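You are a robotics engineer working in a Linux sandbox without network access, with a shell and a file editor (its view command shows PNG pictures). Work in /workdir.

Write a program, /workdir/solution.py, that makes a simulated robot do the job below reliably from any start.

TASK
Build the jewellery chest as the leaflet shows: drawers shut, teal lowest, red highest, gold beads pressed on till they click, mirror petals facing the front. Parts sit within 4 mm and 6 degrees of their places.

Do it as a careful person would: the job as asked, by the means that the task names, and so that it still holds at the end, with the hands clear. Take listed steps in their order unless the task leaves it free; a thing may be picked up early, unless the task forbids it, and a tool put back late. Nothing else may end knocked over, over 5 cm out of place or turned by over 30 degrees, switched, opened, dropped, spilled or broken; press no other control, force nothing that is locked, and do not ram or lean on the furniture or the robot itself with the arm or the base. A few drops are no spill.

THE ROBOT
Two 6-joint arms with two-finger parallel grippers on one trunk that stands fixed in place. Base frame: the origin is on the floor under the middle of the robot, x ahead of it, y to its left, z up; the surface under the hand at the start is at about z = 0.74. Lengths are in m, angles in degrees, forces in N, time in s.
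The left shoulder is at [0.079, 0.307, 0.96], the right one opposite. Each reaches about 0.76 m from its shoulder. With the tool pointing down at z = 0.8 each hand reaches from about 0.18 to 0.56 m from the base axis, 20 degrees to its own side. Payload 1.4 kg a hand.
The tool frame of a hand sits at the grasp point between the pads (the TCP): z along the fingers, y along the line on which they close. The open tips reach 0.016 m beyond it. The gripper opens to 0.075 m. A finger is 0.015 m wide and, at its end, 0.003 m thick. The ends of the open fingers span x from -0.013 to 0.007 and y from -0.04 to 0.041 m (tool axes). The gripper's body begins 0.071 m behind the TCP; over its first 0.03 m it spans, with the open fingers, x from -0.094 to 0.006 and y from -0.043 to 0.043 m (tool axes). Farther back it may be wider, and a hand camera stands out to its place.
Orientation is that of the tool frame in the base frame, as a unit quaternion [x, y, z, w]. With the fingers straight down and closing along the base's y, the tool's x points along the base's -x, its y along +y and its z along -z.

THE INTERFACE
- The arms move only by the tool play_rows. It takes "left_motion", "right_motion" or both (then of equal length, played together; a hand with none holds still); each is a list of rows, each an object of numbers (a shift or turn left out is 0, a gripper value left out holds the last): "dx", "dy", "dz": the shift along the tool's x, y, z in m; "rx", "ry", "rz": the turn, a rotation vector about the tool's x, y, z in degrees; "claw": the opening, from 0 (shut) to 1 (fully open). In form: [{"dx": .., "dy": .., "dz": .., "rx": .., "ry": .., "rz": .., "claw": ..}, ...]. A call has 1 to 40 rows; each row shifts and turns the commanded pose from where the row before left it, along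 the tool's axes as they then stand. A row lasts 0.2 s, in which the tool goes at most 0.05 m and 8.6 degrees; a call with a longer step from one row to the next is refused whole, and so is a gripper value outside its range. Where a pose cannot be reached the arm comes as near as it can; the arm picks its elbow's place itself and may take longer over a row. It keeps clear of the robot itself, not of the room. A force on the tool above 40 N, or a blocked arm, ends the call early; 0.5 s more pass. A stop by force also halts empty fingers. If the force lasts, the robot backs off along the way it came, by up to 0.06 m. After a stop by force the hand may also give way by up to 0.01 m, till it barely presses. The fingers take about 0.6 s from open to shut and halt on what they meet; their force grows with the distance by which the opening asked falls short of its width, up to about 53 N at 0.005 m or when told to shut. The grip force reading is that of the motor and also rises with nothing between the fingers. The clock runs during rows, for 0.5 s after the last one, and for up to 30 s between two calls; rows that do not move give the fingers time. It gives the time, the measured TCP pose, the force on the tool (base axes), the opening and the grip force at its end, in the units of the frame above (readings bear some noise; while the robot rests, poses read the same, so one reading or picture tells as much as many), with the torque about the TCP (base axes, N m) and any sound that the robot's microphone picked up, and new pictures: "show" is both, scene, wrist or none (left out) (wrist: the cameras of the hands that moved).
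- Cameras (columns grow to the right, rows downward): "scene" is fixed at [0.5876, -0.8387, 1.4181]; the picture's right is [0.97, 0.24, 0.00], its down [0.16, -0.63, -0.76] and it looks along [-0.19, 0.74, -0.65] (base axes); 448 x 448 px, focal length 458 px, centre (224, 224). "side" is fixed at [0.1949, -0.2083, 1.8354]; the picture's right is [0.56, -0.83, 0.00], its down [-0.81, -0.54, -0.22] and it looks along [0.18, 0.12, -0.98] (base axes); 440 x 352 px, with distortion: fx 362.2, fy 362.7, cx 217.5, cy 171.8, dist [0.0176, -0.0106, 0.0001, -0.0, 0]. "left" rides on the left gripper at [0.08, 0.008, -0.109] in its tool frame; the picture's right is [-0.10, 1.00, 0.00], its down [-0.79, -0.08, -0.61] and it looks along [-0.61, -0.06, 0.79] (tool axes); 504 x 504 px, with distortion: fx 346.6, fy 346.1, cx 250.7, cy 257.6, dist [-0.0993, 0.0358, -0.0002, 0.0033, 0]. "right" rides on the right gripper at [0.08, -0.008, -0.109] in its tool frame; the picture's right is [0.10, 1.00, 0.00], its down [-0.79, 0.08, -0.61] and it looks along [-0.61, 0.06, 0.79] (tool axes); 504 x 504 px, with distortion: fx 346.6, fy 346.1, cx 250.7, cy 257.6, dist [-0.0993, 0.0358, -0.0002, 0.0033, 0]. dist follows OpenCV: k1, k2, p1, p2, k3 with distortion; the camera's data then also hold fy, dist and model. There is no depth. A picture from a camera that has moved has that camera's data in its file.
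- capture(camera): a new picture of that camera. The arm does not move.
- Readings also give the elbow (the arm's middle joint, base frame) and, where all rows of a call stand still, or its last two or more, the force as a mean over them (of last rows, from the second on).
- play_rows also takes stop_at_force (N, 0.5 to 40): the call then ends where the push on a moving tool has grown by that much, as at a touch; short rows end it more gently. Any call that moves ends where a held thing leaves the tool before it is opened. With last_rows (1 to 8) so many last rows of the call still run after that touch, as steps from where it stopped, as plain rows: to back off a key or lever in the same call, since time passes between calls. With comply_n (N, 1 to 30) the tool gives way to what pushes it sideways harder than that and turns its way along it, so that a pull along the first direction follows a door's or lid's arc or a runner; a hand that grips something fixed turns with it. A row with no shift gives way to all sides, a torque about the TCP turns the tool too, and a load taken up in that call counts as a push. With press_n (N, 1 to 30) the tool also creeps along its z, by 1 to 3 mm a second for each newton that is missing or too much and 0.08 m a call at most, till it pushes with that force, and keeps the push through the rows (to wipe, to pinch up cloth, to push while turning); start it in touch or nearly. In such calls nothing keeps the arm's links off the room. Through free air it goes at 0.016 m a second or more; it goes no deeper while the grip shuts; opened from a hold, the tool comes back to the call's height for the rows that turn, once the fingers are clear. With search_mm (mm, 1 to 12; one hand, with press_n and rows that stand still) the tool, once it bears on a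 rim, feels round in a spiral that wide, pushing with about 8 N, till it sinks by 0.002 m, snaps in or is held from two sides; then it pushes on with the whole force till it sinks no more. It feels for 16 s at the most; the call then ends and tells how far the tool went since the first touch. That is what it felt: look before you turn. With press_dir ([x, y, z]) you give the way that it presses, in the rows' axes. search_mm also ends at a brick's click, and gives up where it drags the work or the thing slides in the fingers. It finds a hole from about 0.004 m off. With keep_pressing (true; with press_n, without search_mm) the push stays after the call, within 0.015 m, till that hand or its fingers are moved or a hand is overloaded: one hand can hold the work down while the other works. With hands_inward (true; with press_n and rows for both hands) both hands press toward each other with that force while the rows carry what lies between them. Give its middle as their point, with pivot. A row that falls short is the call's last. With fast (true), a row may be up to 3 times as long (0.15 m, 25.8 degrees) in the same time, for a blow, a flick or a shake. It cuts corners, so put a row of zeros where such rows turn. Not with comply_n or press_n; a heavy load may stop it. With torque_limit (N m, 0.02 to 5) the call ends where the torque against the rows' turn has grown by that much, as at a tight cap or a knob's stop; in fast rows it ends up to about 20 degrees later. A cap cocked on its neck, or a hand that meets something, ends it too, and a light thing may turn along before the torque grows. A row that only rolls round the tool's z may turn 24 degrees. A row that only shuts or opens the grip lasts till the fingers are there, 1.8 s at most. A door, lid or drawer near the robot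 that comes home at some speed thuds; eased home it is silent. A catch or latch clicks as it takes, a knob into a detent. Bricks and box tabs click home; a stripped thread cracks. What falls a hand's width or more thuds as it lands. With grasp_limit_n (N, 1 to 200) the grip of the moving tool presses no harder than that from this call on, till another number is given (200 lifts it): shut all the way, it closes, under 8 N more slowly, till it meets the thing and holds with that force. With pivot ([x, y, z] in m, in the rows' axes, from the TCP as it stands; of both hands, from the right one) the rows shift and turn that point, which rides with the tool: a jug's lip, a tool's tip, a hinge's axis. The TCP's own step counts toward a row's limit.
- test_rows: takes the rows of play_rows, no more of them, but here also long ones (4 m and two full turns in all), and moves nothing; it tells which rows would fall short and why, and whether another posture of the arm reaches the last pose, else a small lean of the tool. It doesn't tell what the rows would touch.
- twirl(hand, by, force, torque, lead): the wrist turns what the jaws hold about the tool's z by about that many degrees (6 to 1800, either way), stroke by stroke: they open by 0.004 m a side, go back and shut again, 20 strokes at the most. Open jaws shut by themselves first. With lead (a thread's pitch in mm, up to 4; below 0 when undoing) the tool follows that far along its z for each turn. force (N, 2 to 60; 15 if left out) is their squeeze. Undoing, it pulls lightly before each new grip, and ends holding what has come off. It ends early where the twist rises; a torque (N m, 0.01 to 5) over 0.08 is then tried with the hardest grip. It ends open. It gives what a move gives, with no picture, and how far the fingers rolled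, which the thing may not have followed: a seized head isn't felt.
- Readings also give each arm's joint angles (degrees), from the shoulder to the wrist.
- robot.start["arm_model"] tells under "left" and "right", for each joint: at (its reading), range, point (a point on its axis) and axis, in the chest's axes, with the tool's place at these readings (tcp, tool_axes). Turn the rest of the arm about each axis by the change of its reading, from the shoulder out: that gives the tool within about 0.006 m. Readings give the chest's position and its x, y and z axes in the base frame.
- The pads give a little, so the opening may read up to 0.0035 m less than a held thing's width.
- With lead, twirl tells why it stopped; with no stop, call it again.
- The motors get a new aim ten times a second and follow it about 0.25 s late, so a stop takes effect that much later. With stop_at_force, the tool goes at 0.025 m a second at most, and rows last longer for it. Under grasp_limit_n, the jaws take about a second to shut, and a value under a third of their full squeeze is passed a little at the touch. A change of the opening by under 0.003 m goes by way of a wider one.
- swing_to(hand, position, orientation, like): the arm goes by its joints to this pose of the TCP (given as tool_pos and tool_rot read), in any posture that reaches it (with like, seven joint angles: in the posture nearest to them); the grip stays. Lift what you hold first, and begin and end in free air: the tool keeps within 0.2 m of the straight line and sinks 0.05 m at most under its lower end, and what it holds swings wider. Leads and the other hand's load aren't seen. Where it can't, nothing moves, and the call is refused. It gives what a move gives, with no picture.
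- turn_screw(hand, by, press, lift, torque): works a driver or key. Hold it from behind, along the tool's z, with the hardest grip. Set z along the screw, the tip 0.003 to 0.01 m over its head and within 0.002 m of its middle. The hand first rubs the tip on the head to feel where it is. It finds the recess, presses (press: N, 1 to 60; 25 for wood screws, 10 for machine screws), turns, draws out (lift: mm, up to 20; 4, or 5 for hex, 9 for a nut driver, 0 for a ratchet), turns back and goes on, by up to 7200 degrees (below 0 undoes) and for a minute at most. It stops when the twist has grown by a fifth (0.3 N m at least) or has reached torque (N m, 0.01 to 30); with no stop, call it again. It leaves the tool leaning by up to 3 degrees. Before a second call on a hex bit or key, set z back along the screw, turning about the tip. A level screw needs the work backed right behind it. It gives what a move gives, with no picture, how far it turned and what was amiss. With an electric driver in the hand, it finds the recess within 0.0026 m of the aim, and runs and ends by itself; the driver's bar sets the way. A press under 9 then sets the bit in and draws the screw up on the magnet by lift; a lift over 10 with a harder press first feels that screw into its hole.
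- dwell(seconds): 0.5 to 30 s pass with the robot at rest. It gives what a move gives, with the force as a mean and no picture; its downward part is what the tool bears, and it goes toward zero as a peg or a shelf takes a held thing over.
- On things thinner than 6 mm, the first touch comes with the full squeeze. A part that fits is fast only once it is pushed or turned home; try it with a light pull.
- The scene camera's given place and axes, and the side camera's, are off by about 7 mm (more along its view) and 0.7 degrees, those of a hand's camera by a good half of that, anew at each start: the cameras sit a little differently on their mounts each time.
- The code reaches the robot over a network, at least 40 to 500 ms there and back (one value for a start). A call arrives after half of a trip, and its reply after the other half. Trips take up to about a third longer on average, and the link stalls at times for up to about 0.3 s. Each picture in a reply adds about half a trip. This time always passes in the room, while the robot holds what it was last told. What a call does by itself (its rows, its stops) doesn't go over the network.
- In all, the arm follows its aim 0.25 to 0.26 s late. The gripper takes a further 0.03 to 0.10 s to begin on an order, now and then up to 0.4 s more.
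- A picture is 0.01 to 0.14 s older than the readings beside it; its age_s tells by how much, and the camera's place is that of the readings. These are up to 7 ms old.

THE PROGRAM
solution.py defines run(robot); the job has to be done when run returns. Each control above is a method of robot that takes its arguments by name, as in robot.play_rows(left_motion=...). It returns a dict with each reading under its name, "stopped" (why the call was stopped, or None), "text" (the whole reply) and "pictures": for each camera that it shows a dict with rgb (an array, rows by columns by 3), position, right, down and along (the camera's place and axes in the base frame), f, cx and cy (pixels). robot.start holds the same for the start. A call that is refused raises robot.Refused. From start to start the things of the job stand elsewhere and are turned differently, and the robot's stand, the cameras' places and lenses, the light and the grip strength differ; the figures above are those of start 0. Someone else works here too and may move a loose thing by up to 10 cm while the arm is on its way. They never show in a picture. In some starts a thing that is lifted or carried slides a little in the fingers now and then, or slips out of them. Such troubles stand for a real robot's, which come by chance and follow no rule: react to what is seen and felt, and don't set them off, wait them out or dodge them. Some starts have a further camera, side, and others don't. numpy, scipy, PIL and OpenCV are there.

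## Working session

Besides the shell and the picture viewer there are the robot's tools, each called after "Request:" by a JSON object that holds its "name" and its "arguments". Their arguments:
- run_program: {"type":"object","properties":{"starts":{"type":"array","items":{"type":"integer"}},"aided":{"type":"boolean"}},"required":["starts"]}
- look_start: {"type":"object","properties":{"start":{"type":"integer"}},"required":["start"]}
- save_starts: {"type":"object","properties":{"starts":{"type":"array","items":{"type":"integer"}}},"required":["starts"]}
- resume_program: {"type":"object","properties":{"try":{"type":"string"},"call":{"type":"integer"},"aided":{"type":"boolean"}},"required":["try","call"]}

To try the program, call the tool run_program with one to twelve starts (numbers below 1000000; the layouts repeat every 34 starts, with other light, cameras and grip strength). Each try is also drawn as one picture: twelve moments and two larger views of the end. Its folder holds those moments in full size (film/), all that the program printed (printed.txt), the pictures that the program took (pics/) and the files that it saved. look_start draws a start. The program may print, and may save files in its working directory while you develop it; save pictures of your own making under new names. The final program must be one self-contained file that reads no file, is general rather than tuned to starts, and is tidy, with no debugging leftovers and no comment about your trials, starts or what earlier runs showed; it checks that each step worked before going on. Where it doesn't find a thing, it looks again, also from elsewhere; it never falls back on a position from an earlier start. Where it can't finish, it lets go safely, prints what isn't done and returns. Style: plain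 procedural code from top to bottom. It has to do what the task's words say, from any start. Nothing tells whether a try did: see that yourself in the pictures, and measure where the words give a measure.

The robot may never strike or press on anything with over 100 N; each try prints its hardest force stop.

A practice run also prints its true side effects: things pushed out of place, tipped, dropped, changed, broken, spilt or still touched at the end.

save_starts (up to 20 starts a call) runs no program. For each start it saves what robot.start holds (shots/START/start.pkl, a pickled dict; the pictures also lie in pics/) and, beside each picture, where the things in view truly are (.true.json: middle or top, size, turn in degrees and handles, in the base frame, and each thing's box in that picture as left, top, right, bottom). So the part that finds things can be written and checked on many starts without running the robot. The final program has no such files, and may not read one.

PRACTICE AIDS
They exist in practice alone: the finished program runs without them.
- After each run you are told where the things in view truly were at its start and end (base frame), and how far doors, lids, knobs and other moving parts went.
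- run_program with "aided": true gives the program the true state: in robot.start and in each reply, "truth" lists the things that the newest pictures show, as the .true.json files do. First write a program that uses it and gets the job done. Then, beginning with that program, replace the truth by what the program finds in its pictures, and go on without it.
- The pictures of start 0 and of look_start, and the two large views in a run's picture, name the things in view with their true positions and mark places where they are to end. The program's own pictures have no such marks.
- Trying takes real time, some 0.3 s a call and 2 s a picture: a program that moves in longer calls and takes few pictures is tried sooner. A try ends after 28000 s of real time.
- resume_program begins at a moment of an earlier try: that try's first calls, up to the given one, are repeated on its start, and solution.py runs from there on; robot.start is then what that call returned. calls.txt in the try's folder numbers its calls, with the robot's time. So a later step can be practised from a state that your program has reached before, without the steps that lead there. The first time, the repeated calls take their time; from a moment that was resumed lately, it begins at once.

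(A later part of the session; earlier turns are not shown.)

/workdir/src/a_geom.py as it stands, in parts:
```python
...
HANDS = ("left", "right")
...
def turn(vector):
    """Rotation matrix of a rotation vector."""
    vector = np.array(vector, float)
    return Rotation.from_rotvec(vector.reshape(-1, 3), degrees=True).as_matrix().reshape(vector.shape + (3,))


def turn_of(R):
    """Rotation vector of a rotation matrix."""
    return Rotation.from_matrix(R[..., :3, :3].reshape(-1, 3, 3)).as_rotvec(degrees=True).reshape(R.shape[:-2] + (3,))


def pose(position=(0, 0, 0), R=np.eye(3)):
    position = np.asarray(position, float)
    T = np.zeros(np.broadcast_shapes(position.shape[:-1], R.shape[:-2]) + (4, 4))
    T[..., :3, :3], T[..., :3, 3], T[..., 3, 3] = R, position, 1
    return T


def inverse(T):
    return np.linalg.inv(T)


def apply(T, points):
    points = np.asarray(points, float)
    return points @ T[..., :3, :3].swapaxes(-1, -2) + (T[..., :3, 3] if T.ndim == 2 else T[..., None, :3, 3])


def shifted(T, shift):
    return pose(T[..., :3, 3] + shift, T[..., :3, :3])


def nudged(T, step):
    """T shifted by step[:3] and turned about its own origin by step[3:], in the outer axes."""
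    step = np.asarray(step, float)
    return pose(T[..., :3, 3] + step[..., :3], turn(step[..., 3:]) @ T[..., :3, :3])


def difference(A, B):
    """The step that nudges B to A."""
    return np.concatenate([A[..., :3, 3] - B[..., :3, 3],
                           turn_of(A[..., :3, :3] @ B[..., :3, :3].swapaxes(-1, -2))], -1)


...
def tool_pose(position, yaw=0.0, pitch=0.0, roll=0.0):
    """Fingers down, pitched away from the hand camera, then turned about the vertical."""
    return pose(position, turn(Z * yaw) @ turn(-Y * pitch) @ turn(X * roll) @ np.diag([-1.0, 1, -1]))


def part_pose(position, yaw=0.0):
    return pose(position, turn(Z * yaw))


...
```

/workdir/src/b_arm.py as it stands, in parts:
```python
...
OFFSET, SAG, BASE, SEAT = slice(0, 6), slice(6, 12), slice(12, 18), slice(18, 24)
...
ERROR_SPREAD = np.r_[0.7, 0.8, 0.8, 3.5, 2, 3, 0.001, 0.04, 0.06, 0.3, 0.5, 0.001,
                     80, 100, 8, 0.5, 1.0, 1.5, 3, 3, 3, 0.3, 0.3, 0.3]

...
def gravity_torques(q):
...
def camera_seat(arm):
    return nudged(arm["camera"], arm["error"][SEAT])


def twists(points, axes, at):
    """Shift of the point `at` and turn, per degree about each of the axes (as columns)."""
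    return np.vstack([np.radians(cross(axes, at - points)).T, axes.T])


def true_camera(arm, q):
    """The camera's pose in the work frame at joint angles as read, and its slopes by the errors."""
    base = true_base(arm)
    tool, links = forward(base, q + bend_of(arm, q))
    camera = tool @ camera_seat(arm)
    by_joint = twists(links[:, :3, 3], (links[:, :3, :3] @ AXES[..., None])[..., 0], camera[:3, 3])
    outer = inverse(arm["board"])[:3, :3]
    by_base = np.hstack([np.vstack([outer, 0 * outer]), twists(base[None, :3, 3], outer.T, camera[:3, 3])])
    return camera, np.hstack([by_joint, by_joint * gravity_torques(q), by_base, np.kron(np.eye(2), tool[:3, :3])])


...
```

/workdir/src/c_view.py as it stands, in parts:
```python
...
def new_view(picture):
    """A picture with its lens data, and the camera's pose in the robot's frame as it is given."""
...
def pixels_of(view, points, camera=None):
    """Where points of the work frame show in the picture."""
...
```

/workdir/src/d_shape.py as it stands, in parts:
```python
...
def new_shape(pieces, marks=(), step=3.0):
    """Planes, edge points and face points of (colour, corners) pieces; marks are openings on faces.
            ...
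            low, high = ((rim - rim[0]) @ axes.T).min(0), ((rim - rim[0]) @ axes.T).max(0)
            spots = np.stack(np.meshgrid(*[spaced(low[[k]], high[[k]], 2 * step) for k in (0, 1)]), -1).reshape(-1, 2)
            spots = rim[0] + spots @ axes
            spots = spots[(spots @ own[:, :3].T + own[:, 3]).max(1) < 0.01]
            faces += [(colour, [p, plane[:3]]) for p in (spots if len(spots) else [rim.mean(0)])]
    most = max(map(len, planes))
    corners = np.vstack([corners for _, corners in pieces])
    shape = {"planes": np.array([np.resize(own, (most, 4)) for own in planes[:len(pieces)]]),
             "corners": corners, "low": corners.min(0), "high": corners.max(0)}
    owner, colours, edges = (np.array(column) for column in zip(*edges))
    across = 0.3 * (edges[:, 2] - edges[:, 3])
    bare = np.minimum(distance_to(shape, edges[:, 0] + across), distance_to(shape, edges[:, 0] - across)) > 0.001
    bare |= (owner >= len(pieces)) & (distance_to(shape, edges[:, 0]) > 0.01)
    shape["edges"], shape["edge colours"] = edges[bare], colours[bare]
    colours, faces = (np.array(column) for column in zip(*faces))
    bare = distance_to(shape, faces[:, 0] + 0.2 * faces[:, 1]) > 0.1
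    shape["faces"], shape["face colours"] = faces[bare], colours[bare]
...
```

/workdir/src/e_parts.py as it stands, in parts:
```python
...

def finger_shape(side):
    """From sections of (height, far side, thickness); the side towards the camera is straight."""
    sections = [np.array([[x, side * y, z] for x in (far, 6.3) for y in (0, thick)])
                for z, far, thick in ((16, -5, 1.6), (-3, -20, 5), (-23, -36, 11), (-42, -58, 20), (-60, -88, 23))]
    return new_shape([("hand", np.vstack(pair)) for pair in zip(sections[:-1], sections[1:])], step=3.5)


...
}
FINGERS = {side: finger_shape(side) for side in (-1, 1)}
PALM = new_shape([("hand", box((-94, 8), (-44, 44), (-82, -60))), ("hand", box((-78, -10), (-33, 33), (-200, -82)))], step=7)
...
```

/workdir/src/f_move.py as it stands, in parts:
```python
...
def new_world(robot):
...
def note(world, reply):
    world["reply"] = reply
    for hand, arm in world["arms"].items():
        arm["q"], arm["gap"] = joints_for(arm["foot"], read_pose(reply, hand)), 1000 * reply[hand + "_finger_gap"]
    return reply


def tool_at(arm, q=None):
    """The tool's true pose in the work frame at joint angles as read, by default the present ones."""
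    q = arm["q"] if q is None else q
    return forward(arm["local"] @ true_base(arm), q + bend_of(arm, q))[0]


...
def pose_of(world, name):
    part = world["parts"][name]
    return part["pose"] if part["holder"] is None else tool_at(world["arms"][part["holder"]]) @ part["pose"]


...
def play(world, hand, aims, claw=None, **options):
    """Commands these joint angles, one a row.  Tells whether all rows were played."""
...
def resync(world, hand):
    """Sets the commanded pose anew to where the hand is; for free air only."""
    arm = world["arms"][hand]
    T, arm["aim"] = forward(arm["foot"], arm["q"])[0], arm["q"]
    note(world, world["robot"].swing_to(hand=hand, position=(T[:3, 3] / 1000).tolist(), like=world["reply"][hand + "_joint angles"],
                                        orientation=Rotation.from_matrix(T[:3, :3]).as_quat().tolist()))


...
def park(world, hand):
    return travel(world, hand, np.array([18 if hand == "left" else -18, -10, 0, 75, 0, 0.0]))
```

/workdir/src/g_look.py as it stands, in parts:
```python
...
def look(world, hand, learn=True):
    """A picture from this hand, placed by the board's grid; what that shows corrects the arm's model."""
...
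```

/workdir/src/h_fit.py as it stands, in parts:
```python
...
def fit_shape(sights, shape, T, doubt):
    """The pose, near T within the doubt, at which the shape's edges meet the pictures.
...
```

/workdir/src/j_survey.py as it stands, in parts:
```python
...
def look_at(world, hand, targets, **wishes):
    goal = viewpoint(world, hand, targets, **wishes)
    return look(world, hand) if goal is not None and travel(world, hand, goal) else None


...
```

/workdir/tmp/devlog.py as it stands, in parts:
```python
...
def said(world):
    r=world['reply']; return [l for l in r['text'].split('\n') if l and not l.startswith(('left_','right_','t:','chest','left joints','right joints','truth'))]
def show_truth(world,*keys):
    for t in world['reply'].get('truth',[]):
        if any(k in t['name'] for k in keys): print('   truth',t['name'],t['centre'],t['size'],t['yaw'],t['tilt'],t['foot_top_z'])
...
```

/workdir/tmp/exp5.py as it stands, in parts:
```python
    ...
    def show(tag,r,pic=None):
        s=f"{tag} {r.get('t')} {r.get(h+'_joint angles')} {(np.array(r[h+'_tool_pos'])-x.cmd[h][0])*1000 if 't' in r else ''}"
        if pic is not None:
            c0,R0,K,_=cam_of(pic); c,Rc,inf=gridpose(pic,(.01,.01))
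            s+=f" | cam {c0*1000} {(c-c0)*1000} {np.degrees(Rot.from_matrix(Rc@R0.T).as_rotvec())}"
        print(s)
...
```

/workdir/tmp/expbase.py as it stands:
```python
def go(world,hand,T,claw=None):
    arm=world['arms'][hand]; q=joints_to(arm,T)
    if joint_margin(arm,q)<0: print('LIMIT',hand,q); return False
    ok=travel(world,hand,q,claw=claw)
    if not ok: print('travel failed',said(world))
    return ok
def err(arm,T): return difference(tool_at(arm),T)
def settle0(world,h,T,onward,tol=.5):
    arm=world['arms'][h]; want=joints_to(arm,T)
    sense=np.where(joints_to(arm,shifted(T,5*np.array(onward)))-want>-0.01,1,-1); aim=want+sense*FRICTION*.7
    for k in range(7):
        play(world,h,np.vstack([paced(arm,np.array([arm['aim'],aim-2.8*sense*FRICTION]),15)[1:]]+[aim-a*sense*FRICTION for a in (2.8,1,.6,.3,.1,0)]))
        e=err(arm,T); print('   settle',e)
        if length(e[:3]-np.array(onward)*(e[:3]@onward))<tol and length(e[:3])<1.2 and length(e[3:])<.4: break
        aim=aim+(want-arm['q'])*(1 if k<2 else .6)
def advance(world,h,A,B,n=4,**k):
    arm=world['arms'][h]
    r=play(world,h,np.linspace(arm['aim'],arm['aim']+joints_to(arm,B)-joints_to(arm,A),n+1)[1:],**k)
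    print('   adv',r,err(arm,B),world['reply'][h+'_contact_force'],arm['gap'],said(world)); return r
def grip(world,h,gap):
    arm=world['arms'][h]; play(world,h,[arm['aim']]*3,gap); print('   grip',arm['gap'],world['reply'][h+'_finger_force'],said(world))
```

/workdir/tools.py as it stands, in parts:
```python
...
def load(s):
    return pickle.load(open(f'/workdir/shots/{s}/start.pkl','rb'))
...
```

```bash
cd /workdir && cat src/g_look.py src/h_fit.py src/j_survey.py; cat tmp/devlog.py tmp/expbase.py tmp/exp7.py tmp/t12.py dev.py build.py
```

```text
# ---------------------------------------------------------------- looking

LOCAL_DOUBT = np.diag([0.8, 0.8, 0.5, 0.1, 0.1, 0.15]) ** 2


def add_tones(world, view, ground):
    """Brightness, warmth and greenness of each pixel against the colour of the board."""
    if ground is not None:
        world[view["camera"] + " ground"] = ground
    tone = view["log"] - world.get(view["camera"] + " ground", np.median(view["log"], (0, 1))).astype(np.float32)
    view["light"], view["warm"], view["green"] = tone.mean(2), tone[..., 0] - tone[..., 2], tone[..., 1] - tone[..., ::2].mean(2)


def ramp(values, low, high):
    return np.clip((values - low) / (high - low), 0, 1)


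def whole_squares(world, view, spread):
    """The shift of the camera by whole squares that puts the plinth and its jig where they show."""
    white = ramp(view["light"], 0.15, 0.4) * ramp(view["warm"], 0.5, 0.35)
    wood = ramp(view["warm"], 0.35, 0.6)
    plinth, jig = (SHAPES[name]["faces"][SHAPES[name]["faces"][:, 1, 2] > 0.9, 0] for name in ("plinth", "jig"))
    around = np.array([[x, y, 0] for x in range(-95, 100, 6) for y in range(-100, 101, 6) if abs(x + 3) > 78 or abs(y) > 80], float)
    reach = np.arange(-np.ceil(3 * spread / GRID), np.ceil(3 * spread / GRID) + 1) * GRID
    shifts = np.array([[x, y, 0] for x in reach for y in reach])
    free = np.ones(white.shape, np.float32)
    for shape, T in view["hand"]:
        cv2.fillConvexPoly(free, cv2.convexHull(pixels_of(view, apply(T, shape["corners"][:8])).astype(np.int32)), 0)
    scores = np.zeros(len(shifts))
    for points, image in ((plinth, white), (jig[np.abs(jig[:, 1]) < 80], wood), (around, 1 - np.maximum(white, wood))):
        pixels = pixels_of(view, points - shifts[:, None])
        seen = in_picture(view, pixels) * sample(free, pixels)
        scores += (seen * (2 * sample(image, pixels) - 1)).mean(1)
    second, best = np.argsort(scores)[-2:]
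    return shifts[best] if scores[best] > 0.8 and scores[best] > scores[second] + 0.3 else None


def look(world, hand, learn=True):
    """A picture from this hand, placed by the board's grid; what that shows corrects the arm's model."""
    arm = world["arms"][hand]
    view = new_view(world["robot"].capture(camera=hand)["pictures"][hand])
    q = arm["q"] = joints_for(arm["foot"], view["given"] @ inverse(arm["camera"]))
    camera, A = true_camera(arm, q)
    doubt = A @ arm["doubt"] @ A.T + LOCAL_DOUBT
    spread = np.sqrt(np.diag(doubt))
    view.update(camera=hand, pose=arm["local"] @ camera, placed=False, gap=arm["gap"])
    view["hand"] = hand_bodies(view["pose"] @ inverse(camera_seat(arm)), arm["gap"])
    pixels, normals = pale_lines(view)
    rays, eye = rays_of(view, pixels) @ view["pose"][:3, :3].T, view["pose"][:3, 3]
    spots = eye + rays * eye[2] / np.maximum(-rays[:, 2:], 0.01)
    keep = (np.abs(spots[:, :2] - (-48, 0)) < (155, 405) + 2 * spread[:2]).all(1)
    keep &= ~hidden(spots, eye, view["hand"] + (part_bodies(world) if spread[:2].max() < 10 else []), 1.0)
    pixels, normals = pixels[keep], normals[keep]
    found = grid_fit(view, pixels, normals, view["pose"], (max(2, spread[2]), max(0.4, spread[3:].max())))
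    add_tones(world, view, np.median(sample(view["log"], pixels + 3.5 * normals), 0) if found else None)
    if found and spread[:2].max() > 3.5:
        view.update(pose=found[0], hand=hand_bodies(found[0] @ inverse(camera_seat(arm)), arm["gap"]))
        shift = whole_squares(world, view, spread[:2].max())
        found = None if shift is None else (shifted(found[0], shift), found[1])
    if found:
        seen, weight = found[0], found[1] / 4 + 1e-6 * np.eye(6)
        if learn:
            arm["sightings"].append((q, seen, np.linalg.inv(np.linalg.inv(weight) + LOCAL_DOUBT)))
            learn_errors(arm)
            camera = true_camera(arm, q)[0]
        view["miss"] = difference(seen, view["pose"])
        view["pose"] = nudged(camera, np.linalg.solve(weight + np.linalg.inv(doubt), weight @ difference(seen, camera)))
        arm["local"], view["placed"] = view["pose"] @ inverse(camera), True
    view["hand"] = hand_bodies(view["pose"] @ inverse(camera_seat(arm)), arm["gap"])
    return view


def viewpoint(world, hand, targets, heading=None, steep=55, distance=190, but=()):
    """Joint angles from which this hand's camera sees the points, as nearly from the wished side as may be."""
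    arm, targets = world["arms"][hand], np.atleast_2d(np.asarray(targets, float))
    middle, base = targets.mean(0), true_base(arm)[:3, 3]
    if heading is None:
        heading = np.degrees(np.arctan2(middle[1] - base[1], middle[0] - base[0]))
    azimuth, elevation, far, aside, above = (each.ravel() for each in np.meshgrid(
        heading + np.arange(-90, 91, 15), np.arange(5, 90, 10), distance * np.array([1, 1.2, 1.45, 1.8, 2.2]), (-20, 0, 20), (16, 25)))
    towards = (turn(azimuth[:, None] * Z) @ turn(elevation[:, None] * Y))[..., 0]
    tools = pose(R=turn((azimuth + aside)[:, None] * Z) @ turn((elevation - above - 52)[:, None] * Y) @ tool_pose((0, 0, 0))[:3, :3])
    eyes = middle - far[:, None] * towards
    q = joints_to(arm, shifted(tools, eyes - (tools @ arm["camera"])[:, :3, 3]))
    cost = (abs(azimuth - heading) / 30 + abs(elevation - steep) / 20 + 5 * np.log(far / distance) + abs(aside) / 30 + above / 30
            + np.maximum(12 - joint_margin(arm, q), 0) / 8)
    usable = np.nonzero(joint_margin(arm, q) > 2)[0]
    best, screens = None, part_bodies(world, but) + arm_bodies(world, OTHER[hand], with_part=False)
    for i in usable[np.argsort(cost[usable])][:400]:
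        if best is not None and cost[i] > best[0]:
            break
        total = cost[i] + 8 * hidden(targets, eyes[i], screens, -0.5).mean()
        if (best is None or total < best[0]) and room(world, hand, q[[i]])[0] > 22:
            best = total, q[i]
    return None if best is None else best[1]


# ---------------------------------------------------------------- fitting shapes to pictures

def edge_evidence(view, shape, T, screens, steps):
    """For each point on the shape's visible edges: how a nudge moves it across the edge, and the
    picture's contrast at the given steps (pixels) across."""
    eye, edges = view["pose"][:3, 3], shape["edges"] @ T[:3, :3].T
    points = edges[:, 0] + T[:3, 3]
    facing = (edges[:, 2:] * unit(eye - points)[:, None]).sum(2) > 0.02
    use = (facing[:, 0] != facing[:, 1]) | (facing.all(1) & ((edges[:, 2] * edges[:, 3]).sum(1) < 0.5))
    use &= in_picture(view, pixels_of(view, points), 5) & ((points - eye) @ view["pose"][:3, 2] > 25)
    use[use] = ~(hidden(points[use], eye, [(shape, T)], -0.2) | hidden(points[use], eye, screens, 1.2))
    points, edges = points[use], edges[use]
    pixels = pixels_of(view, points)
    slopes = np.stack([pixels_of(view, points + 0.1 * axis) - pixels for axis in (X, Y, Z)], 2) / 0.1
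    along = (slopes @ edges[:, 1, :, None])[..., 0]
    long_enough = length(along) > 0.25 * np.abs(slopes).max((1, 2))
    along = unit(along + 1e-9)
    across = along[:, ::-1] * [-1, 1]
    by_shift = (across[:, None] @ slopes)[:, 0]
    A = np.c_[by_shift, np.radians(cross(points - T[:3, 3], by_shift))]
    spots = (pixels[:, None, None] + np.r_[steps - 0.7, steps + 0.7][:, None, None] * across[:, None, None]
             + np.array([-2.0, 0, 2])[:, None] * along[:, None, None])
    tones = sample(view["log"], spots).mean(2)
    change = tones[:, len(steps):] - tones[:, :len(steps)]
    light = change.mean(2)
    contrast = np.sqrt(light ** 2 + 3 * ((change - light[..., None]) ** 2).sum(2))
    return A[long_enough], contrast[long_enough], pixels[long_enough]


def crests(contrast):
    """Contrast scaled to 0 .. 1 where it peaks across the edge, 0 elsewhere."""
    return (contrast >= ndimage.maximum_filter1d(contrast, 5, axis=1)) * contrast ** 2 / (contrast ** 2 + 0.05 ** 2)


def rough_step(A, contrast, steps, doubt):
    """The nudge within the doubt that lays most edge points on contrast, by narrowing random search."""
    chance, peaks, rows = np.random.default_rng(0), crests(contrast), np.arange(len(A))
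    values, vectors = np.linalg.eigh(doubt)
    root, pitch = vectors * np.sqrt(np.maximum(values, 0)), steps[1] - steps[0]
    A, best = A @ root, np.zeros((1, 6))
    spread = np.sqrt((A ** 2).sum(1)).mean()
    for share in (1.2, 0.6, 0.3, 0.15, 0.08, 0.04):
        width = max(0.8, 0.35 * share * spread) / pitch
        kernel = np.maximum(1 - (np.arange(-int(1.5 * width), int(1.5 * width) + 1) / (1.5 * width + 0.1)) ** 2, 0)
        table = ndimage.grey_dilation(peaks, structure=(kernel - 1)[None], mode="nearest")
        tried = np.vstack([best, best[chance.integers(len(best), size=500)] + share * chance.normal(size=(500, 6))])
        index = np.clip(np.rint((tried @ A.T - steps[0]) / pitch).astype(int), 0, len(steps) - 1)
        best = tried[np.argsort(0.008 * (tried ** 2).sum(1) - table[rows, index].mean(1))[:8]]
    return root @ best[0]


def fit_shape(sights, shape, T, doubt):
    """The pose, near T within the doubt, at which the shape's edges meet the pictures.

    sights are (view, screening bodies, frame) triples, T being given in that frame.  Gives the pose,
    its doubt, the share of the visible edge points that show, and their number."""
    def evidence(T, steps):
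        found = [edge_evidence(view, shape, frame @ T, screens, steps) for view, screens, frame in sights]
        return (np.vstack([A @ np.kron(np.eye(2), frame[:3, :3]) for (A, _, _), (_, _, frame) in zip(found, sights)]),
                np.vstack([contrast for _, contrast, _ in found]))

    guess, near = T, np.arange(-4, 4.1, 0.5)
    A = evidence(T, near)[0]
    if len(A) < 12:
        return T, doubt, 0.0, len(A)
    spread = np.sqrt((A @ doubt * A).sum(1))
    steps = np.arange(-1, 1.001, 1 / np.ceil(np.clip(4 + 3 * spread.max(), 6, 70) / 0.7)) * np.clip(4 + 3 * spread.max(), 6, 70)
    T = nudged(T, rough_step(*evidence(T, steps), steps, doubt))
    for width in (3, 2, 1.5, 1.2):
        A, contrast = evidence(T, near)
        if len(A) < 12:
            return guess, doubt, 0.0, len(A)
        peaks, rows = crests(contrast), np.arange(len(A))
        index = (peaks * np.sqrt(contrast) * np.exp(-0.5 * (near / width) ** 2))[:, 1:-1].argmax(1) + 1
        before, peak, after = (contrast[rows, index + k] for k in (-1, 0, 1))
        miss = near[index] + 0.5 * np.clip(0.5 * (after - before) / np.maximum(2 * peak - before - after, 1e-6), -1, 1)
        step, offset = np.zeros(6), difference(T, guess)
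        for _ in range(3):
            trust = peaks[rows, index] / (1 + ((miss - A @ step) / (0.5 * width)) ** 2) ** 2 * min(1, 40 / len(A)) / 0.5 ** 2
            H = A.T @ (A * trust[:, None])
            after_fit = np.linalg.solve(np.eye(6) + doubt @ H, doubt)
            step = after_fit @ (A.T @ (trust * miss) + H @ offset) - offset
        T = nudged(T, step)
    return T, after_fit, float(np.mean((np.abs(miss - A @ step) < 1.2) & (peaks[rows, index] > 0.3))), len(A)


# ---------------------------------------------------------------- getting one's bearings

def look_at(world, hand, targets, **wishes):
    goal = viewpoint(world, hand, targets, **wishes)
    return look(world, hand) if goal is not None and travel(world, hand, goal) else None


def survey(world):
    """Finds the board with each hand's camera, and takes a first measure of each arm's errors."""
    for hand in HANDS:
        resync(world, hand)
    for hand in ("right", "left"):
        arm, other, side = world["arms"][hand], world["arms"][OTHER[hand]], 1 if hand == "left" else -1
        park(world, OTHER[hand])
        for x, y in ((0, 0), (0, 120 * side), (-60, -100 * side), (60, 0), (-60, 220 * side)):
            if not arm["sightings"]:
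                look_at(world, hand, (x, y, 22), steep=55, distance=330)
        if not arm["sightings"]:
            return False
        if not other["sightings"]:
            for k in (12, 13, 17):
                other["usual"][k] = other["error"][k] = arm["error"][k]
            other["spread"][12:14] = 20
            other["doubt"] = np.diag(other["spread"] ** 2)
        look_at(world, hand, (0, 0, 22), heading=-70 * side, steep=55, distance=230)
        look_at(world, hand, (0, 0, 22), heading=0, steep=40, distance=220)
    return True
import pickle, traceback, time
np.set_printoptions(suppress=True,precision=2,linewidth=200)
VIEWS=[]
_look=look
def look(world,hand,*a,**k):
    v=_look(world,hand,*a,**k); arm=world['arms'][hand]
    VIEWS.append({**{k:v[k] for k in('rgb','pose','lens','dist','camera','placed','gap')},'ground':world.get(hand+' ground'),'tool':{h:tool_at(world['arms'][h]) for h in HANDS},
      'gaps':{h:world['arms'][h]['gap'] for h in HANDS},'seat':camera_seat(arm),'given':v['given'],'parts':{n:(pose_of(world,n),p['holder']) for n,p in world['parts'].items()}})
    print(f' look#{len(VIEWS)-1}',hand,v['placed'],v.get('miss'),'tool',tool_at(arm)[:3,3])
    return v
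def said(world):
    r=world['reply']; return [l for l in r['text'].split('\n') if l and not l.startswith(('left_','right_','t:','chest','left joints','right joints','truth'))]
def show_truth(world,*keys):
    for t in world['reply'].get('truth',[]):
        if any(k in t['name'] for k in keys): print('   truth',t['name'],t['centre'],t['size'],t['yaw'],t['tilt'],t['foot_top_z'])
_run=run
def run(robot):
    try: _run(robot)
    except Exception: traceback.print_exc(); print(traceback.format_exc())
    pickle.dump(VIEWS,open('views.pkl','wb'))
def go(world,hand,T,claw=None):
    arm=world['arms'][hand]; q=joints_to(arm,T)
    if joint_margin(arm,q)<0: print('LIMIT',hand,q); return False
    ok=travel(world,hand,q,claw=claw)
    if not ok: print('travel failed',said(world))
    return ok
def err(arm,T): return difference(tool_at(arm),T)
def settle0(world,h,T,onward,tol=.5):
    arm=world['arms'][h]; want=joints_to(arm,T)
    sense=np.where(joints_to(arm,shifted(T,5*np.array(onward)))-want>-0.01,1,-1); aim=want+sense*FRICTION*.7
    for k in range(7):
        play(world,h,np.vstack([paced(arm,np.array([arm['aim'],aim-2.8*sense*FRICTION]),15)[1:]]+[aim-a*sense*FRICTION for a in (2.8,1,.6,.3,.1,0)]))
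        e=err(arm,T); print('   settle',e)
        if length(e[:3]-np.array(onward)*(e[:3]@onward))<tol and length(e[:3])<1.2 and length(e[3:])<.4: break
        aim=aim+(want-arm['q'])*(1 if k<2 else .6)
def advance(world,h,A,B,n=4,**k):
    arm=world['arms'][h]
    r=play(world,h,np.linspace(arm['aim'],arm['aim']+joints_to(arm,B)-joints_to(arm,A),n+1)[1:],**k)
    print('   adv',r,err(arm,B),world['reply'][h+'_contact_force'],arm['gap'],said(world)); return r
def grip(world,h,gap):
    arm=world['arms'][h]; play(world,h,[arm['aim']]*3,gap); print('   grip',arm['gap'],world['reply'][h+'_finger_force'],said(world))
def run(robot):
    world=new_world(robot); print(survey(world)); L,R=(world['arms'][h] for h in HANDS)
    park(world,'left')
    go(world,'right',tool_pose((-130,-30,70),0,0)); look(world,'right')
    look_at(world,'left',(-120,-30,100),heading=-90,steep=20,distance=190)
    grip(world,'right',0); look(world,'right'); look(world,'left')
    go(world,'right',tool_pose((-130,-30,70),90,0)); look(world,'right'); look(world,'left')
    go(world,'right',tool_pose((-130,-30,70),-60,0)); look(world,'right'); look(world,'left')
    park(world,'left')
    name='first side panel'; P=world['parts'][name]; G=tool_pose((-3,0,100),0,30); T=P['pose']@G
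    go(world,'right',T@pose(-Z*40),claw=30); look(world,'right'); settle0(world,'right',T@pose(-Z*25),T[:3,2]); advance(world,'right',T@pose(-Z*25),T)
    look(world,'right'); grip(world,'right',0); print(err(R,T)); look(world,'right',False)
    P.update(holder='right',pose=inverse(tool_at(R))@P['pose']); P['pose'][1]=[0,np.sign(P['pose'][1,1]),0,0]; P['pose'][:3,:3]=turn(turn_of(P['pose']))
    advance(world,'right',T,shifted(T,30*Z),6); show_truth(world,'side')
    S=part_pose((1.5,44,22)); H=inverse(P['pose'])
    go(world,'right',shifted(S,(-80,-30,40))@H); look(world,'right')
    look_at(world,'left',(-80,14,70),heading=-90,steep=30,distance=170,but=[name])
    look_at(world,'left',(-80,14,55),heading=-20,steep=20,distance=140,but=[name])
    go(world,'right',shifted(S,30*Z)@H); look(world,'right')
    look_at(world,'left',(1,44,40),heading=-30,steep=25,distance=160,but=[name])
    settle0(world,'right',shifted(S,20*Z)@H,-Z); look(world,'right'); look(world,'left')
    settle0(world,'right',shifted(S,20*Z)@H,-Z)
    for z in (20,14,8,2,-4): advance(world,'right',shifted(S,z*Z)@H,shifted(S,(z-6)*Z)@H)
    look(world,'left'); show_truth(world,'side','plinth')
    advance(world,'right',S@H,shifted(S,-25*Z)@H,8,stop_at_force=12)
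    look(world,'left'); print(err(R,S@H))
    play(world,'right',paced(R,np.array([R['aim'],joints_to(R,S@H)]),6)); print(err(R,S@H))
    advance(world,'right',S@H,shifted(S,6*Z)@H); look(world,'left'); advance(world,'right',shifted(S,6*Z)@H,shifted(S,-2*Z)@H)
    grip(world,'right',30); P.update(holder=None,pose=S); glide(world,'right',S@H@pose(-Z*45)); look(world,'right'); look(world,'left')
exec(open('/workdir/dev.py').read())
import time
def tips(gap):
    return new_shape([(c,p+Y*s*gap/2) for s in (-1,1) for c,p in FP[s]],step=1.5)
def fp(side,secs):
    S=[np.array([[x, side * y, z] for x in (far, near) for y in (inn, thick)]) for z, far, near, inn, thick in secs]
    return [("hand", np.vstack(pair)) for pair in zip(S[:-1], S[1:])]
FP={s:fp(s,((16, -5, 6.3,0,1.6), (-3, -20,6.3,0, 5), (-23, -36,6.3,0, 11))) for s in (-1,1)}
sh=tips(75); sh['edges']=sh['edges'][sh['edges'][:,0,2]>-20]
ims=[];O={h:[] for h in HANDS}
for s in range(40):
    st=load(s)
    for h in HANDS:
        a=new_arm(st,h); v=new_view(st['pictures'][h]); v['pose']=a['camera']; t=time.time()
        T,d,sup,n=fit_shape([(v,[],np.eye(4))],sh,np.eye(4),np.diag([4,4,4,0,0,0.])**2)
        O[h].append(np.r_[T[:3,3],sup,n,1000*st[h+'_finger_gap']])
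        if s in (0,1,11): ims.append(overlay(v,[(sh,T)],k=3,crop=(90,170,410,330)))
for h in HANDS: o=np.array(O[h]); print(h,o[:12].round(1).tolist(),o.mean(0),o.std(0),o[:,3].min())
print(time.time()-t,np.sqrt(np.diag(d)))
save(grid(ims,2),'a.png')
import sys,glob; sys.path.insert(0,'/workdir')
from tools import *
for _f in sorted(glob.glob('/workdir/src/*.py')): exec(compile(open(_f).read(),_f,'exec'),globals())
np.set_printoptions(suppress=True,precision=2,linewidth=200)
def rect(view,origin,u,v,nu,nv,res=.25,tick=10):
    "image with rows along -v, columns along u; nu=(min,max)"
    U,V=np.meshgrid(np.arange(nu[0],nu[1],res),np.arange(nv[1],nv[0],-res))
    P=np.array(origin,float)+U[...,None]*np.array(u)+V[...,None]*np.array(v)
    q=pixels_of(view,P).astype(np.float32)
    im=cv2.remap(view['rgb'],q[...,0],q[...,1],cv2.INTER_CUBIC)
    im=(255*(im/255.)**.75).astype(np.uint8)
    for a in range(int(np.ceil(nu[0]/tick))*tick,int(nu[1]),tick):
        c=int(round((a-nu[0])/res)); cv2.putText(im,str(a),(c-8,12),0,.35,(255,0,0))
        for b in range(int(np.ceil(nv[0]/tick))*tick,int(nv[1]),tick):
            r=int(round((nv[1]-b)/res)); cv2.drawMarker(im,(c,r),(255,0,0),cv2.MARKER_CROSS,4)
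    for b in range(int(np.ceil(nv[0]/tick))*tick,int(nv[1]),tick): cv2.putText(im,str(b),(0,int(round((nv[1]-b)/res))+4),0,.35,(255,0,0))
    return im
def views(run):
    V=pickle.load(open(glob.glob(f'/workdir/runs/{run}*/views.pkl')[0],'rb'))
    for v in V: v['log']=np.log(cv2.GaussianBlur(v['rgb'].astype(np.float32),(0,0),.7)+12)
    return V
def overlay(view,bodies,screens=(),k=2,crop=None,colour=(255,0,0),gamma=.7):
    im=up((255*(view['rgb']/255.)**gamma).astype(np.uint8),k)
    for i,(sh,T) in enumerate(bodies):
        px=edge_evidence(view,sh,T,list(screens)+list(bodies[:i])+list(bodies[i+1:]),np.zeros(1))[2]
        for p in (px+.5)*k-.5: cv2.circle(im,(int(p[0]*8),int(p[1]*8)),6,colour,-1,cv2.LINE_AA,3)
    return im if crop is None else im[crop[1]*k:crop[3]*k,crop[0]*k:crop[2]*k]
import sys,glob
src=''.join(open(f).read() for f in sorted(glob.glob('/workdir/src/*.py')))
for f in sys.argv[1:]: src+='\n\n'+open(f).read()
compile(src,'solution.py','exec')
open('/workdir/solution.py','w').write(src)
print(len(src.split('\n')),'lines')
```

View /workdir/start0/pics/000_scene.png

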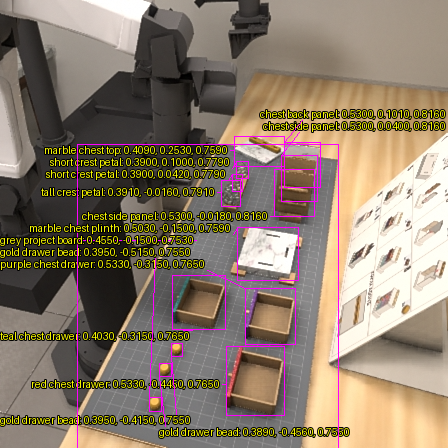

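```bash
cd /workdir && cat tools.py; ls runs runs/011*; cat runs/011*/printed.txt | head -80; python -c "
import json;d=json.load(open('shots/0/pics/000_scene.true.json')) if 0 else None
" ; ls shots/0 shots/0/pics
```

```text
import pickle, json, numpy as np, cv2
from PIL import Image
def load(s):
    return pickle.load(open(f'/workdir/shots/{s}/start.pkl','rb'))
def truth(s):
    T={}
    import glob
    out=[]
    for f in sorted(glob.glob(f'/workdir/shots/{s}/pics/*.true.json')):
        for t in json.load(open(f))['things']:
            if not any(o['name']==t['name'] and o['centre']==t['centre'] for o in out): out.append(t)
    return out
def up(im,k,interp=cv2.INTER_CUBIC):
    return cv2.resize(im,None,fx=k,fy=k,interpolation=interp)
def save(im,name):
    Image.fromarray(im).save('/workdir/tmp/'+name)
def logpics(run,name='log.pkl'):
    st,log=pickle.load(open(f'/workdir/runs/{run}/{name}','rb'))
    return st,log
def grid(ims,cols,labels=None):
    ims=[np.ascontiguousarray(i) for i in ims]
    h=max(i.shape[0] for i in ims); w=max(i.shape[1] for i in ims)
    out=np.zeros((h*((len(ims)+cols-1)//cols),w*cols,3),np.uint8)
    for k,i in enumerate(ims):
        i=i.copy()
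        if labels is not None: cv2.putText(i,str(labels[k]),(5,20),0,0.6,(255,0,0),2)
        out[k//cols*h:k//cols*h+i.shape[0],k%cols*w:k%cols*w+i.shape[1]]=i
    return out
def origin(s):
    T={t['name']:np.array(t['centre'])*1000 for t in truth(s)}
    for n,o in (('grey project board',(-48,0)),('marble chest plinth',(0,0)),('chest back panel',(27,251)),('purple chest drawer',(30,-165)),('teal chest drawer',(-100,-165))):
        if n in T: return np.r_[T[n][:2]-o,748.]
runs:
003_start0
004_start0
005_start1
006_start0
006_start2
007_start0
008_start0
009_start0
010_start0
011_start1

runs/011_start1:
calls.txt
film
film.png
pics
printed.txt
solution.py
views.pkl
 look#0 right False None tool [-77.42 -44.51 206.7 ]
 look#1 right True [60. 80.  0.  0.  0.  0.] tool [-44.14 -28.38 216.97]
 look#2 right True [0. 0. 0. 0. 0. 0.] tool [ -9.98 -24.27 126.76]
 look#3 right True [-3.88  0.09  0.28 -0.42  0.08 -0.4 ] tool [-57.74   7.85  97.3 ]
 look#4 left True [-20.   0.   0.   0.   0.   0.] tool [-68.07  51.15 220.62]
 look#5 left True [ 2.18 -1.56  0.95  0.25  0.23 -0.23] tool [-22.13  38.63 117.78]
 look#6 left True [ 2.18  0.09 -1.92  0.04  0.18 -0.12] tool [-50.57  -7.6  101.93]
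True
 look#7 right True [ 2.55 -0.7  -0.56  0.06 -0.04 -0.26] tool [-127.36  -33.04   68.86]
 look#8 left True [-0.15 -1.52  0.13  0.16 -0.13  0.34] tool [-181.84   65.98  191.54]
   grip 0.0 41.6 []
 look#9 right True [ 0.16 -0.05  0.1   0.05  0.07  0.02] tool [-129.29  -32.58   66.55]
 look#10 left True [-0.29  0.   -0.17  0.05 -0.    0.02] tool [-182.06   65.98  190.73]
travel failed ['right hand out of reach, approached as far as the arm can: row 15 (row 15: the arm would meet the other arm; short by 0.002 m and 6.0 degrees)']
 look#11 right True [-0.05  1.28  0.34  0.09  0.04 -0.03] tool [-136.14  -35.38   67.55]
 look#12 left True [-0.13  0.2  -0.35 -0.06 -0.03 -0.01] tool [-182.25   66.18  190.35]
 look#13 right True [ 0.7  -1.39  0.54  0.1   0.07 -0.09] tool [-129.02  -33.54   70.72]
 look#14 left True [-0.08 -0.22  0.1   0.02  0.   -0.01] tool [-182.72   66.05  189.95]
 look#15 right True [ 0.64  0.08 -0.58  0.03 -0.21 -0.2 ] tool [  2.01 135.07 153.83]
   settle [-2.02  2.23  1.03  0.2  -0.24  0.87]
   settle [ 1.25  2.25 -1.68  0.16  0.01  0.14]
   settle [-0.72 -2.    1.34 -0.18  0.01 -0.3 ]
   settle [-0.08  0.28  1.35 -0.06 -0.24  0.09]
   settle [-1.19 -1.43 -0.34 -0.24  0.23 -0.08]
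   settle [ 0.32 -0.03 -0.55  0.12 -0.13 -0.11]
   adv True [ 0.72  0.18 -1.12  0.06 -0.09 -0.25] [-1.4, -1.4, -0.6] 30.0 []
 look#16 right True [-1.67  1.42 -0.39 -0.04 -0.05  0.27] tool [ 22.54 136.93 116.23]
   grip 4.3 53.6 []
[-0.22  2.02 -1.26 -0.08 -0.2   0.48]
 look#17 right True [-0.21 -0.21  0.06 -0.01 -0.01 -0.02] tool [ 23.15 136.72 116.46]
   adv True [-0.6   0.61 -9.51 -0.54  0.33  0.47] [0.0, 0.4, -1.5] 4.3 []
 look#18 right True [-1.51  0.96  0.02  0.02 -0.02  0.12] tool [-85.84  15.74 158.02]
 look#19 left True [ 1.6   0.78  0.14 -0.01  0.34 -0.05] tool [-85.64  76.72 143.86]
 look#20 right True [-0.76  0.3   0.05 -0.01  0.05  0.14] tool [ -6.64  44.62 151.1 ]
   settle [-2.69  1.17 -2.35 -0.23  0.13  0.77]
   settle [-1.36 -0.55 -1.14  0.12  0.24 -0.09]
   settle [ 1.23  2.37  0.93  0.33 -0.24 -0.03]
   settle [-0.36 -0.54 -0.3  -0.27  0.13  0.05]
   settle [ 1.32 -0.08  1.82  0.17 -0.59  0.16]
   settle [ 0.62  0.07 -0.99 -0.07  0.38 -0.26]
   settle [ 0.53 -0.3   1.38  0.06 -0.34  0.14]
 look#21 right True [ 1.44 -1.39  0.42  0.04 -0.05 -0.27] tool [ -0.76  42.01 142.89]
 look#22 left True [-0.51  0.22 -0.27 -0.04  0.01  0.02] tool [-86.82  76.58 142.47]
   settle [-1.29  1.16  0.68  0.17 -0.2   0.35]
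   settle [-1.19  0.05 -1.97 -0.27  0.31  0.23]
   settle [-0.4   0.16 -1.74  0.01  0.05  0.07]
   settle [ 0.37  1.39  1.18  0.29 -0.2  -0.1 ]
   settle [ 1.24  0.02  1.73  0.07 -0.19 -0.15]
   settle [-0.11  0.37 -1.57  0.26  0.05  0.01]
   settle [-1.02 -0.42 -1.32  0.1   0.31  0.2 ]
   adv True [-1.17 -0.17  1.48 -0.01  0.16  0.18] [-0.9, 0.1, 1.2] 4.3 []
   adv True [-0.46 -1.16  5.58  0.02  0.06  0.07] [0.1, -0.2, 5.5] 4.3 []
   adv True [-0.56 -0.76 11.66  0.13  0.05  0.1 ] [0.8, 0.4, 6.6] 4.3 []
   adv True [-0.53 -0.09 17.02  0.09 -0.2   0.21] [-0.7, -0.3, 10.2] 4.3 []
   adv True [ 0.73 -0.9   8.95  0.13 -0.31  0.1 ] [-1.7, -2.9, 2.1] 4.3 []
 look#23 left True [-0.15 -0.08 -0.39  0.03  0.12  0.02] tool [-89.67  79.93 138.04]
   adv False [ 0.73 -0.99 24.04  0.12 -0.42  0.1 ] [-0.6, -1.8, 2.6] 4.3 ['right hand out of reach, approached as far as the arm can: row 1 (row 1: the arm would meet the other arm; short by 0.003 m and 0.0 degrees)']
 look#24 left True [ 0.09 -0.09  0.04 -0.01  0.03 -0.  ] tool [-89.62  79.88 138.  ]
[ 0.73 -0.99 -0.96  0.12 -0.42  0.1 ]
[ 0.68 -0.27  3.47 -0.01 -0.2   0.18]
   adv True [ 0.55 -0.16 -0.7  -0.1  -0.06  0.04] [0.6, -1.2, -1.3] 4.3 []
 look#25 left True [ 0.15  0.48  0.08  0.   -0.02  0.01] tool [-88.44  79.21 138.69]
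   adv True [ 0.87 -0.46  5.59 -0.13 -0.16  0.15] [0.8, 0.1, -0.1] 4.3 []
   grip 30.599999999999998 0.1 []
 look#26 right True [ 0.25 -0.47 -0.93 -0.24 -0.01 -0.14] tool [-23.74  34.08 161.3 ]
 look#27 left True [-0.23 -0.97 -0.04 -0.11 -0.1  -0.25] tool [-92.03  74.72 142.55]
shots/0:
pics
start.pkl

shots/0/pics:
000_left.json
000_left.png
000_left.true.json
000_right.json
000_right.png
000_right.true.json
000_scene.json
000_scene.png
000_scene.true.json
000_side.json
000_side.png
000_side.true.json
```

```bash
cd /workdir && python - <<'E'
import re
p='src/b_arm.py'; s=open(p).read()
s=s.replace('''    return nudged(arm["camera"], arm["error"][SEAT])''','''    return nudged(np.eye(4), arm["error"][SEAT]) @ arm["camera"]''')
s=s.replace('''    by_base = np.hstack([np.vstack([outer, 0 * outer]), twists(base[None, :3, 3], outer.T, camera[:3, 3])])
    return camera, np.hstack([by_joint, by_joint * gravity_torques(q), by_base, np.kron(np.eye(2), tool[:3, :3])])''',
'''    by_base, by_seat = (np.hstack([np.vstack([R, 0 * R]), twists(T[None, :3, 3], R.T, camera[:3, 3])])
                        for T, R in ((base, outer), (tool, tool[:3, :3])))
    return camera, np.hstack([by_joint, by_joint * gravity_torques(q), by_base, by_seat])''')
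s=s.replace("80, 100, 8, 0.5, 1.0, 1.5, 3, 3, 3, 0.3, 0.3, 0.3]","80, 100, 8, 0.5, 1.0, 1.5, 4, 4, 4, 0.4, 0.4, 0.4]")
open(p,'w').write(s)
p='src/e_parts.py'; s=open(p).read()
s=s.replace('''def finger_shape(side):
    """From sections of (height, far side, thickness); the side towards the camera is straight."""
    sections = [np.array([[x, side * y, z] for x in (far, 6.3) for y in (0, thick)])
                for z, far, thick in ((16, -5, 1.6), (-3, -20, 5), (-23, -36, 11), (-42, -58, 20), (-60, -88, 23))]
    return new_shape([("hand", np.vstack(pair)) for pair in zip(sections[:-1], sections[1:])], step=3.5)
''','''def finger_pieces(side, gap=0):
    """From sections of (height, far side, thickness); the side towards the camera is straight."""
    sections = [np.array([[x, side * (y + gap / 2), z] for x in (far, 6.3) for y in (0, thick)])
                for z, far, thick in ((16, -5, 1.6), (-3, -20, 5), (-23, -36, 11), (-42, -58, 20), (-60, -88, 23))]
    return [("hand", np.vstack(pair)) for pair in zip(sections[:-1], sections[1:])]
''')
s=s.replace("FINGERS = {side: finger_shape(side) for side in (-1, 1)}","FINGERS = {side: new_shape(finger_pieces(side), step=3.5) for side in (-1, 1)}")
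open(p,'w').write(s)
p='src/d_shape.py'; s=open(p).read()
s=s.replace('''"corners": corners, "low"''','''"pieces": [each for _, each in pieces], "corners": corners, "low"''')
open(p,'w').write(s)
p='src/g_look.py'; s=open(p).read()
s=s.replace('''    free = np.ones(white.shape, np.float32)
    for shape, T in view["hand"]:
        cv2.fillConvexPoly(free, cv2.convexHull(pixels_of(view, apply(T, shape["corners"][:8])).astype(np.int32)), 0)
''','''    free = 1 - silhouette(view, view["hand"][1:])
''')
s=s.replace('''def whole_squares(''','''def silhouette(view, bodies):
    """A picture that is 1 where the bodies show."""
    image = np.zeros(view["rgb"].shape[:2], np.float32)
    for shape, T in bodies:
        for piece in shape["pieces"]:
            corners = apply(T, piece)
            if ((corners - view["pose"][:3, 3]) @ view["pose"][:3, 2]).min() > 5:
                outline = cv2.convexHull(np.rint(8 * pixels_of(view, corners).clip(-3000, 3000)).astype(np.int32))
                cv2.fillConvexPoly(image, outline, 1, shift=3)
    return image


def whole_squares(''')
open(p,'w').write(s)
p='src/j_survey.py'; s=open(p).read()
s=s.replace('''def survey(world):''','''def measure_seat(arm, picture):
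    """Where the camera sits on the hand, from the open fingertips in its picture."""
    tips = new_shape([piece for side in (-1, 1) for piece in finger_pieces(side, arm["gap"])[:2]], step=1.5)
    tips["edges"] = tips["edges"][tips["edges"][:, 0, 2] > -20]
    view = dict(new_view(picture), pose=arm["camera"])
    T, _, support, _ = fit_shape([(view, [], np.eye(4))], tips, np.eye(4), np.diag([4.0, 4, 4, 0, 0, 0]) ** 2)
    if support > 0.45:
        arm["usual"][SEAT][:3] = arm["error"][SEAT][:3] = -T[:3, 3]
        arm["spread"][SEAT][:3] = 0.3


def survey(world):''')
s=s.replace('''    for hand in HANDS:
        resync(world, hand)
''','''    for hand in HANDS:
        measure_seat(world["arms"][hand], world["robot"].start["pictures"][hand])
        resync(world, hand)
''')
open(p,'w').write(s)
E
cat > tmp/exp8.py <<'E'
def pressed(world,h,d,n,**k):
    arm=world['arms'][h]; lag=arm['aim']-arm['q']; t=world['reply']['t']
    r=note(world,world['robot'].play_rows(**{h+'_motion':[{}]*n},press_dir=(np.array(d)@tool_at(arm)[:3,:3]).tolist(),**k))
    arm['aim']=arm['q']+lag
    print('   press',round(r['t']-t,1),r[h+'_contact_force'],said(world))
def run(robot):
    world=new_world(robot); print(survey(world)); L,R=(world['arms'][h] for h in HANDS)
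    print(L['error'],R['error'])
    park(world,'left')
    name='first side panel'; P=world['parts'][name]; G=tool_pose((-3,0,100),0,30); T=P['pose']@G
    go(world,'right',T@pose(-Z*40),claw=30); look(world,'right'); settle0(world,'right',T@pose(-Z*25),T[:3,2],1.5); advance(world,'right',T@pose(-Z*25),T)
    look(world,'right'); grip(world,'right',0); print(err(R,T)); look(world,'right',False)
    P.update(holder='right',pose=inverse(tool_at(R))@P['pose']); print(P['pose']); P['pose'][1]=[0,np.sign(P['pose'][1,1]),0,0]; P['pose'][:3,:3]=turn(turn_of(P['pose']))
    advance(world,'right',T,shifted(T,30*Z),6)
    S=part_pose((1.5,44,22)); H=inverse(P['pose'])
    go(world,'right',shifted(S,30*Z)@H); look(world,'right')
    look_at(world,'left',(1,44,50),heading=-60,steep=25,distance=220,but=[name])
    for d in ((0,2.5),(0,-2.5),(3,0),(-2,2),(0,0),(0,4)):
        print('offset',d)
        A=shifted(S,(*d,18))@H
        settle0(world,'right',A,-Z,1.); print(difference(pose_of(world,name),S))
        if d==(0,2.5): look(world,'right'); look(world,'left')
        pressed(world,'right',-Z,3,press_n=10,search_mm=6); print(difference(pose_of(world,name),S))
        play(world,'right',[R['aim']]*2); print(difference(pose_of(world,name),S),world['reply']['right_contact_force'])
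        look(world,'left'); show_truth(world,'side','plinth')
        B=tool_at(R); advance(world,'right',B,shifted(B,50*Z),8); resync(world,'right')
    look(world,'right'); look(world,'left')
E
python build.py tmp/expbase.py tmp/exp8.py tmp/devlog.py
```

```text
959 lines
```

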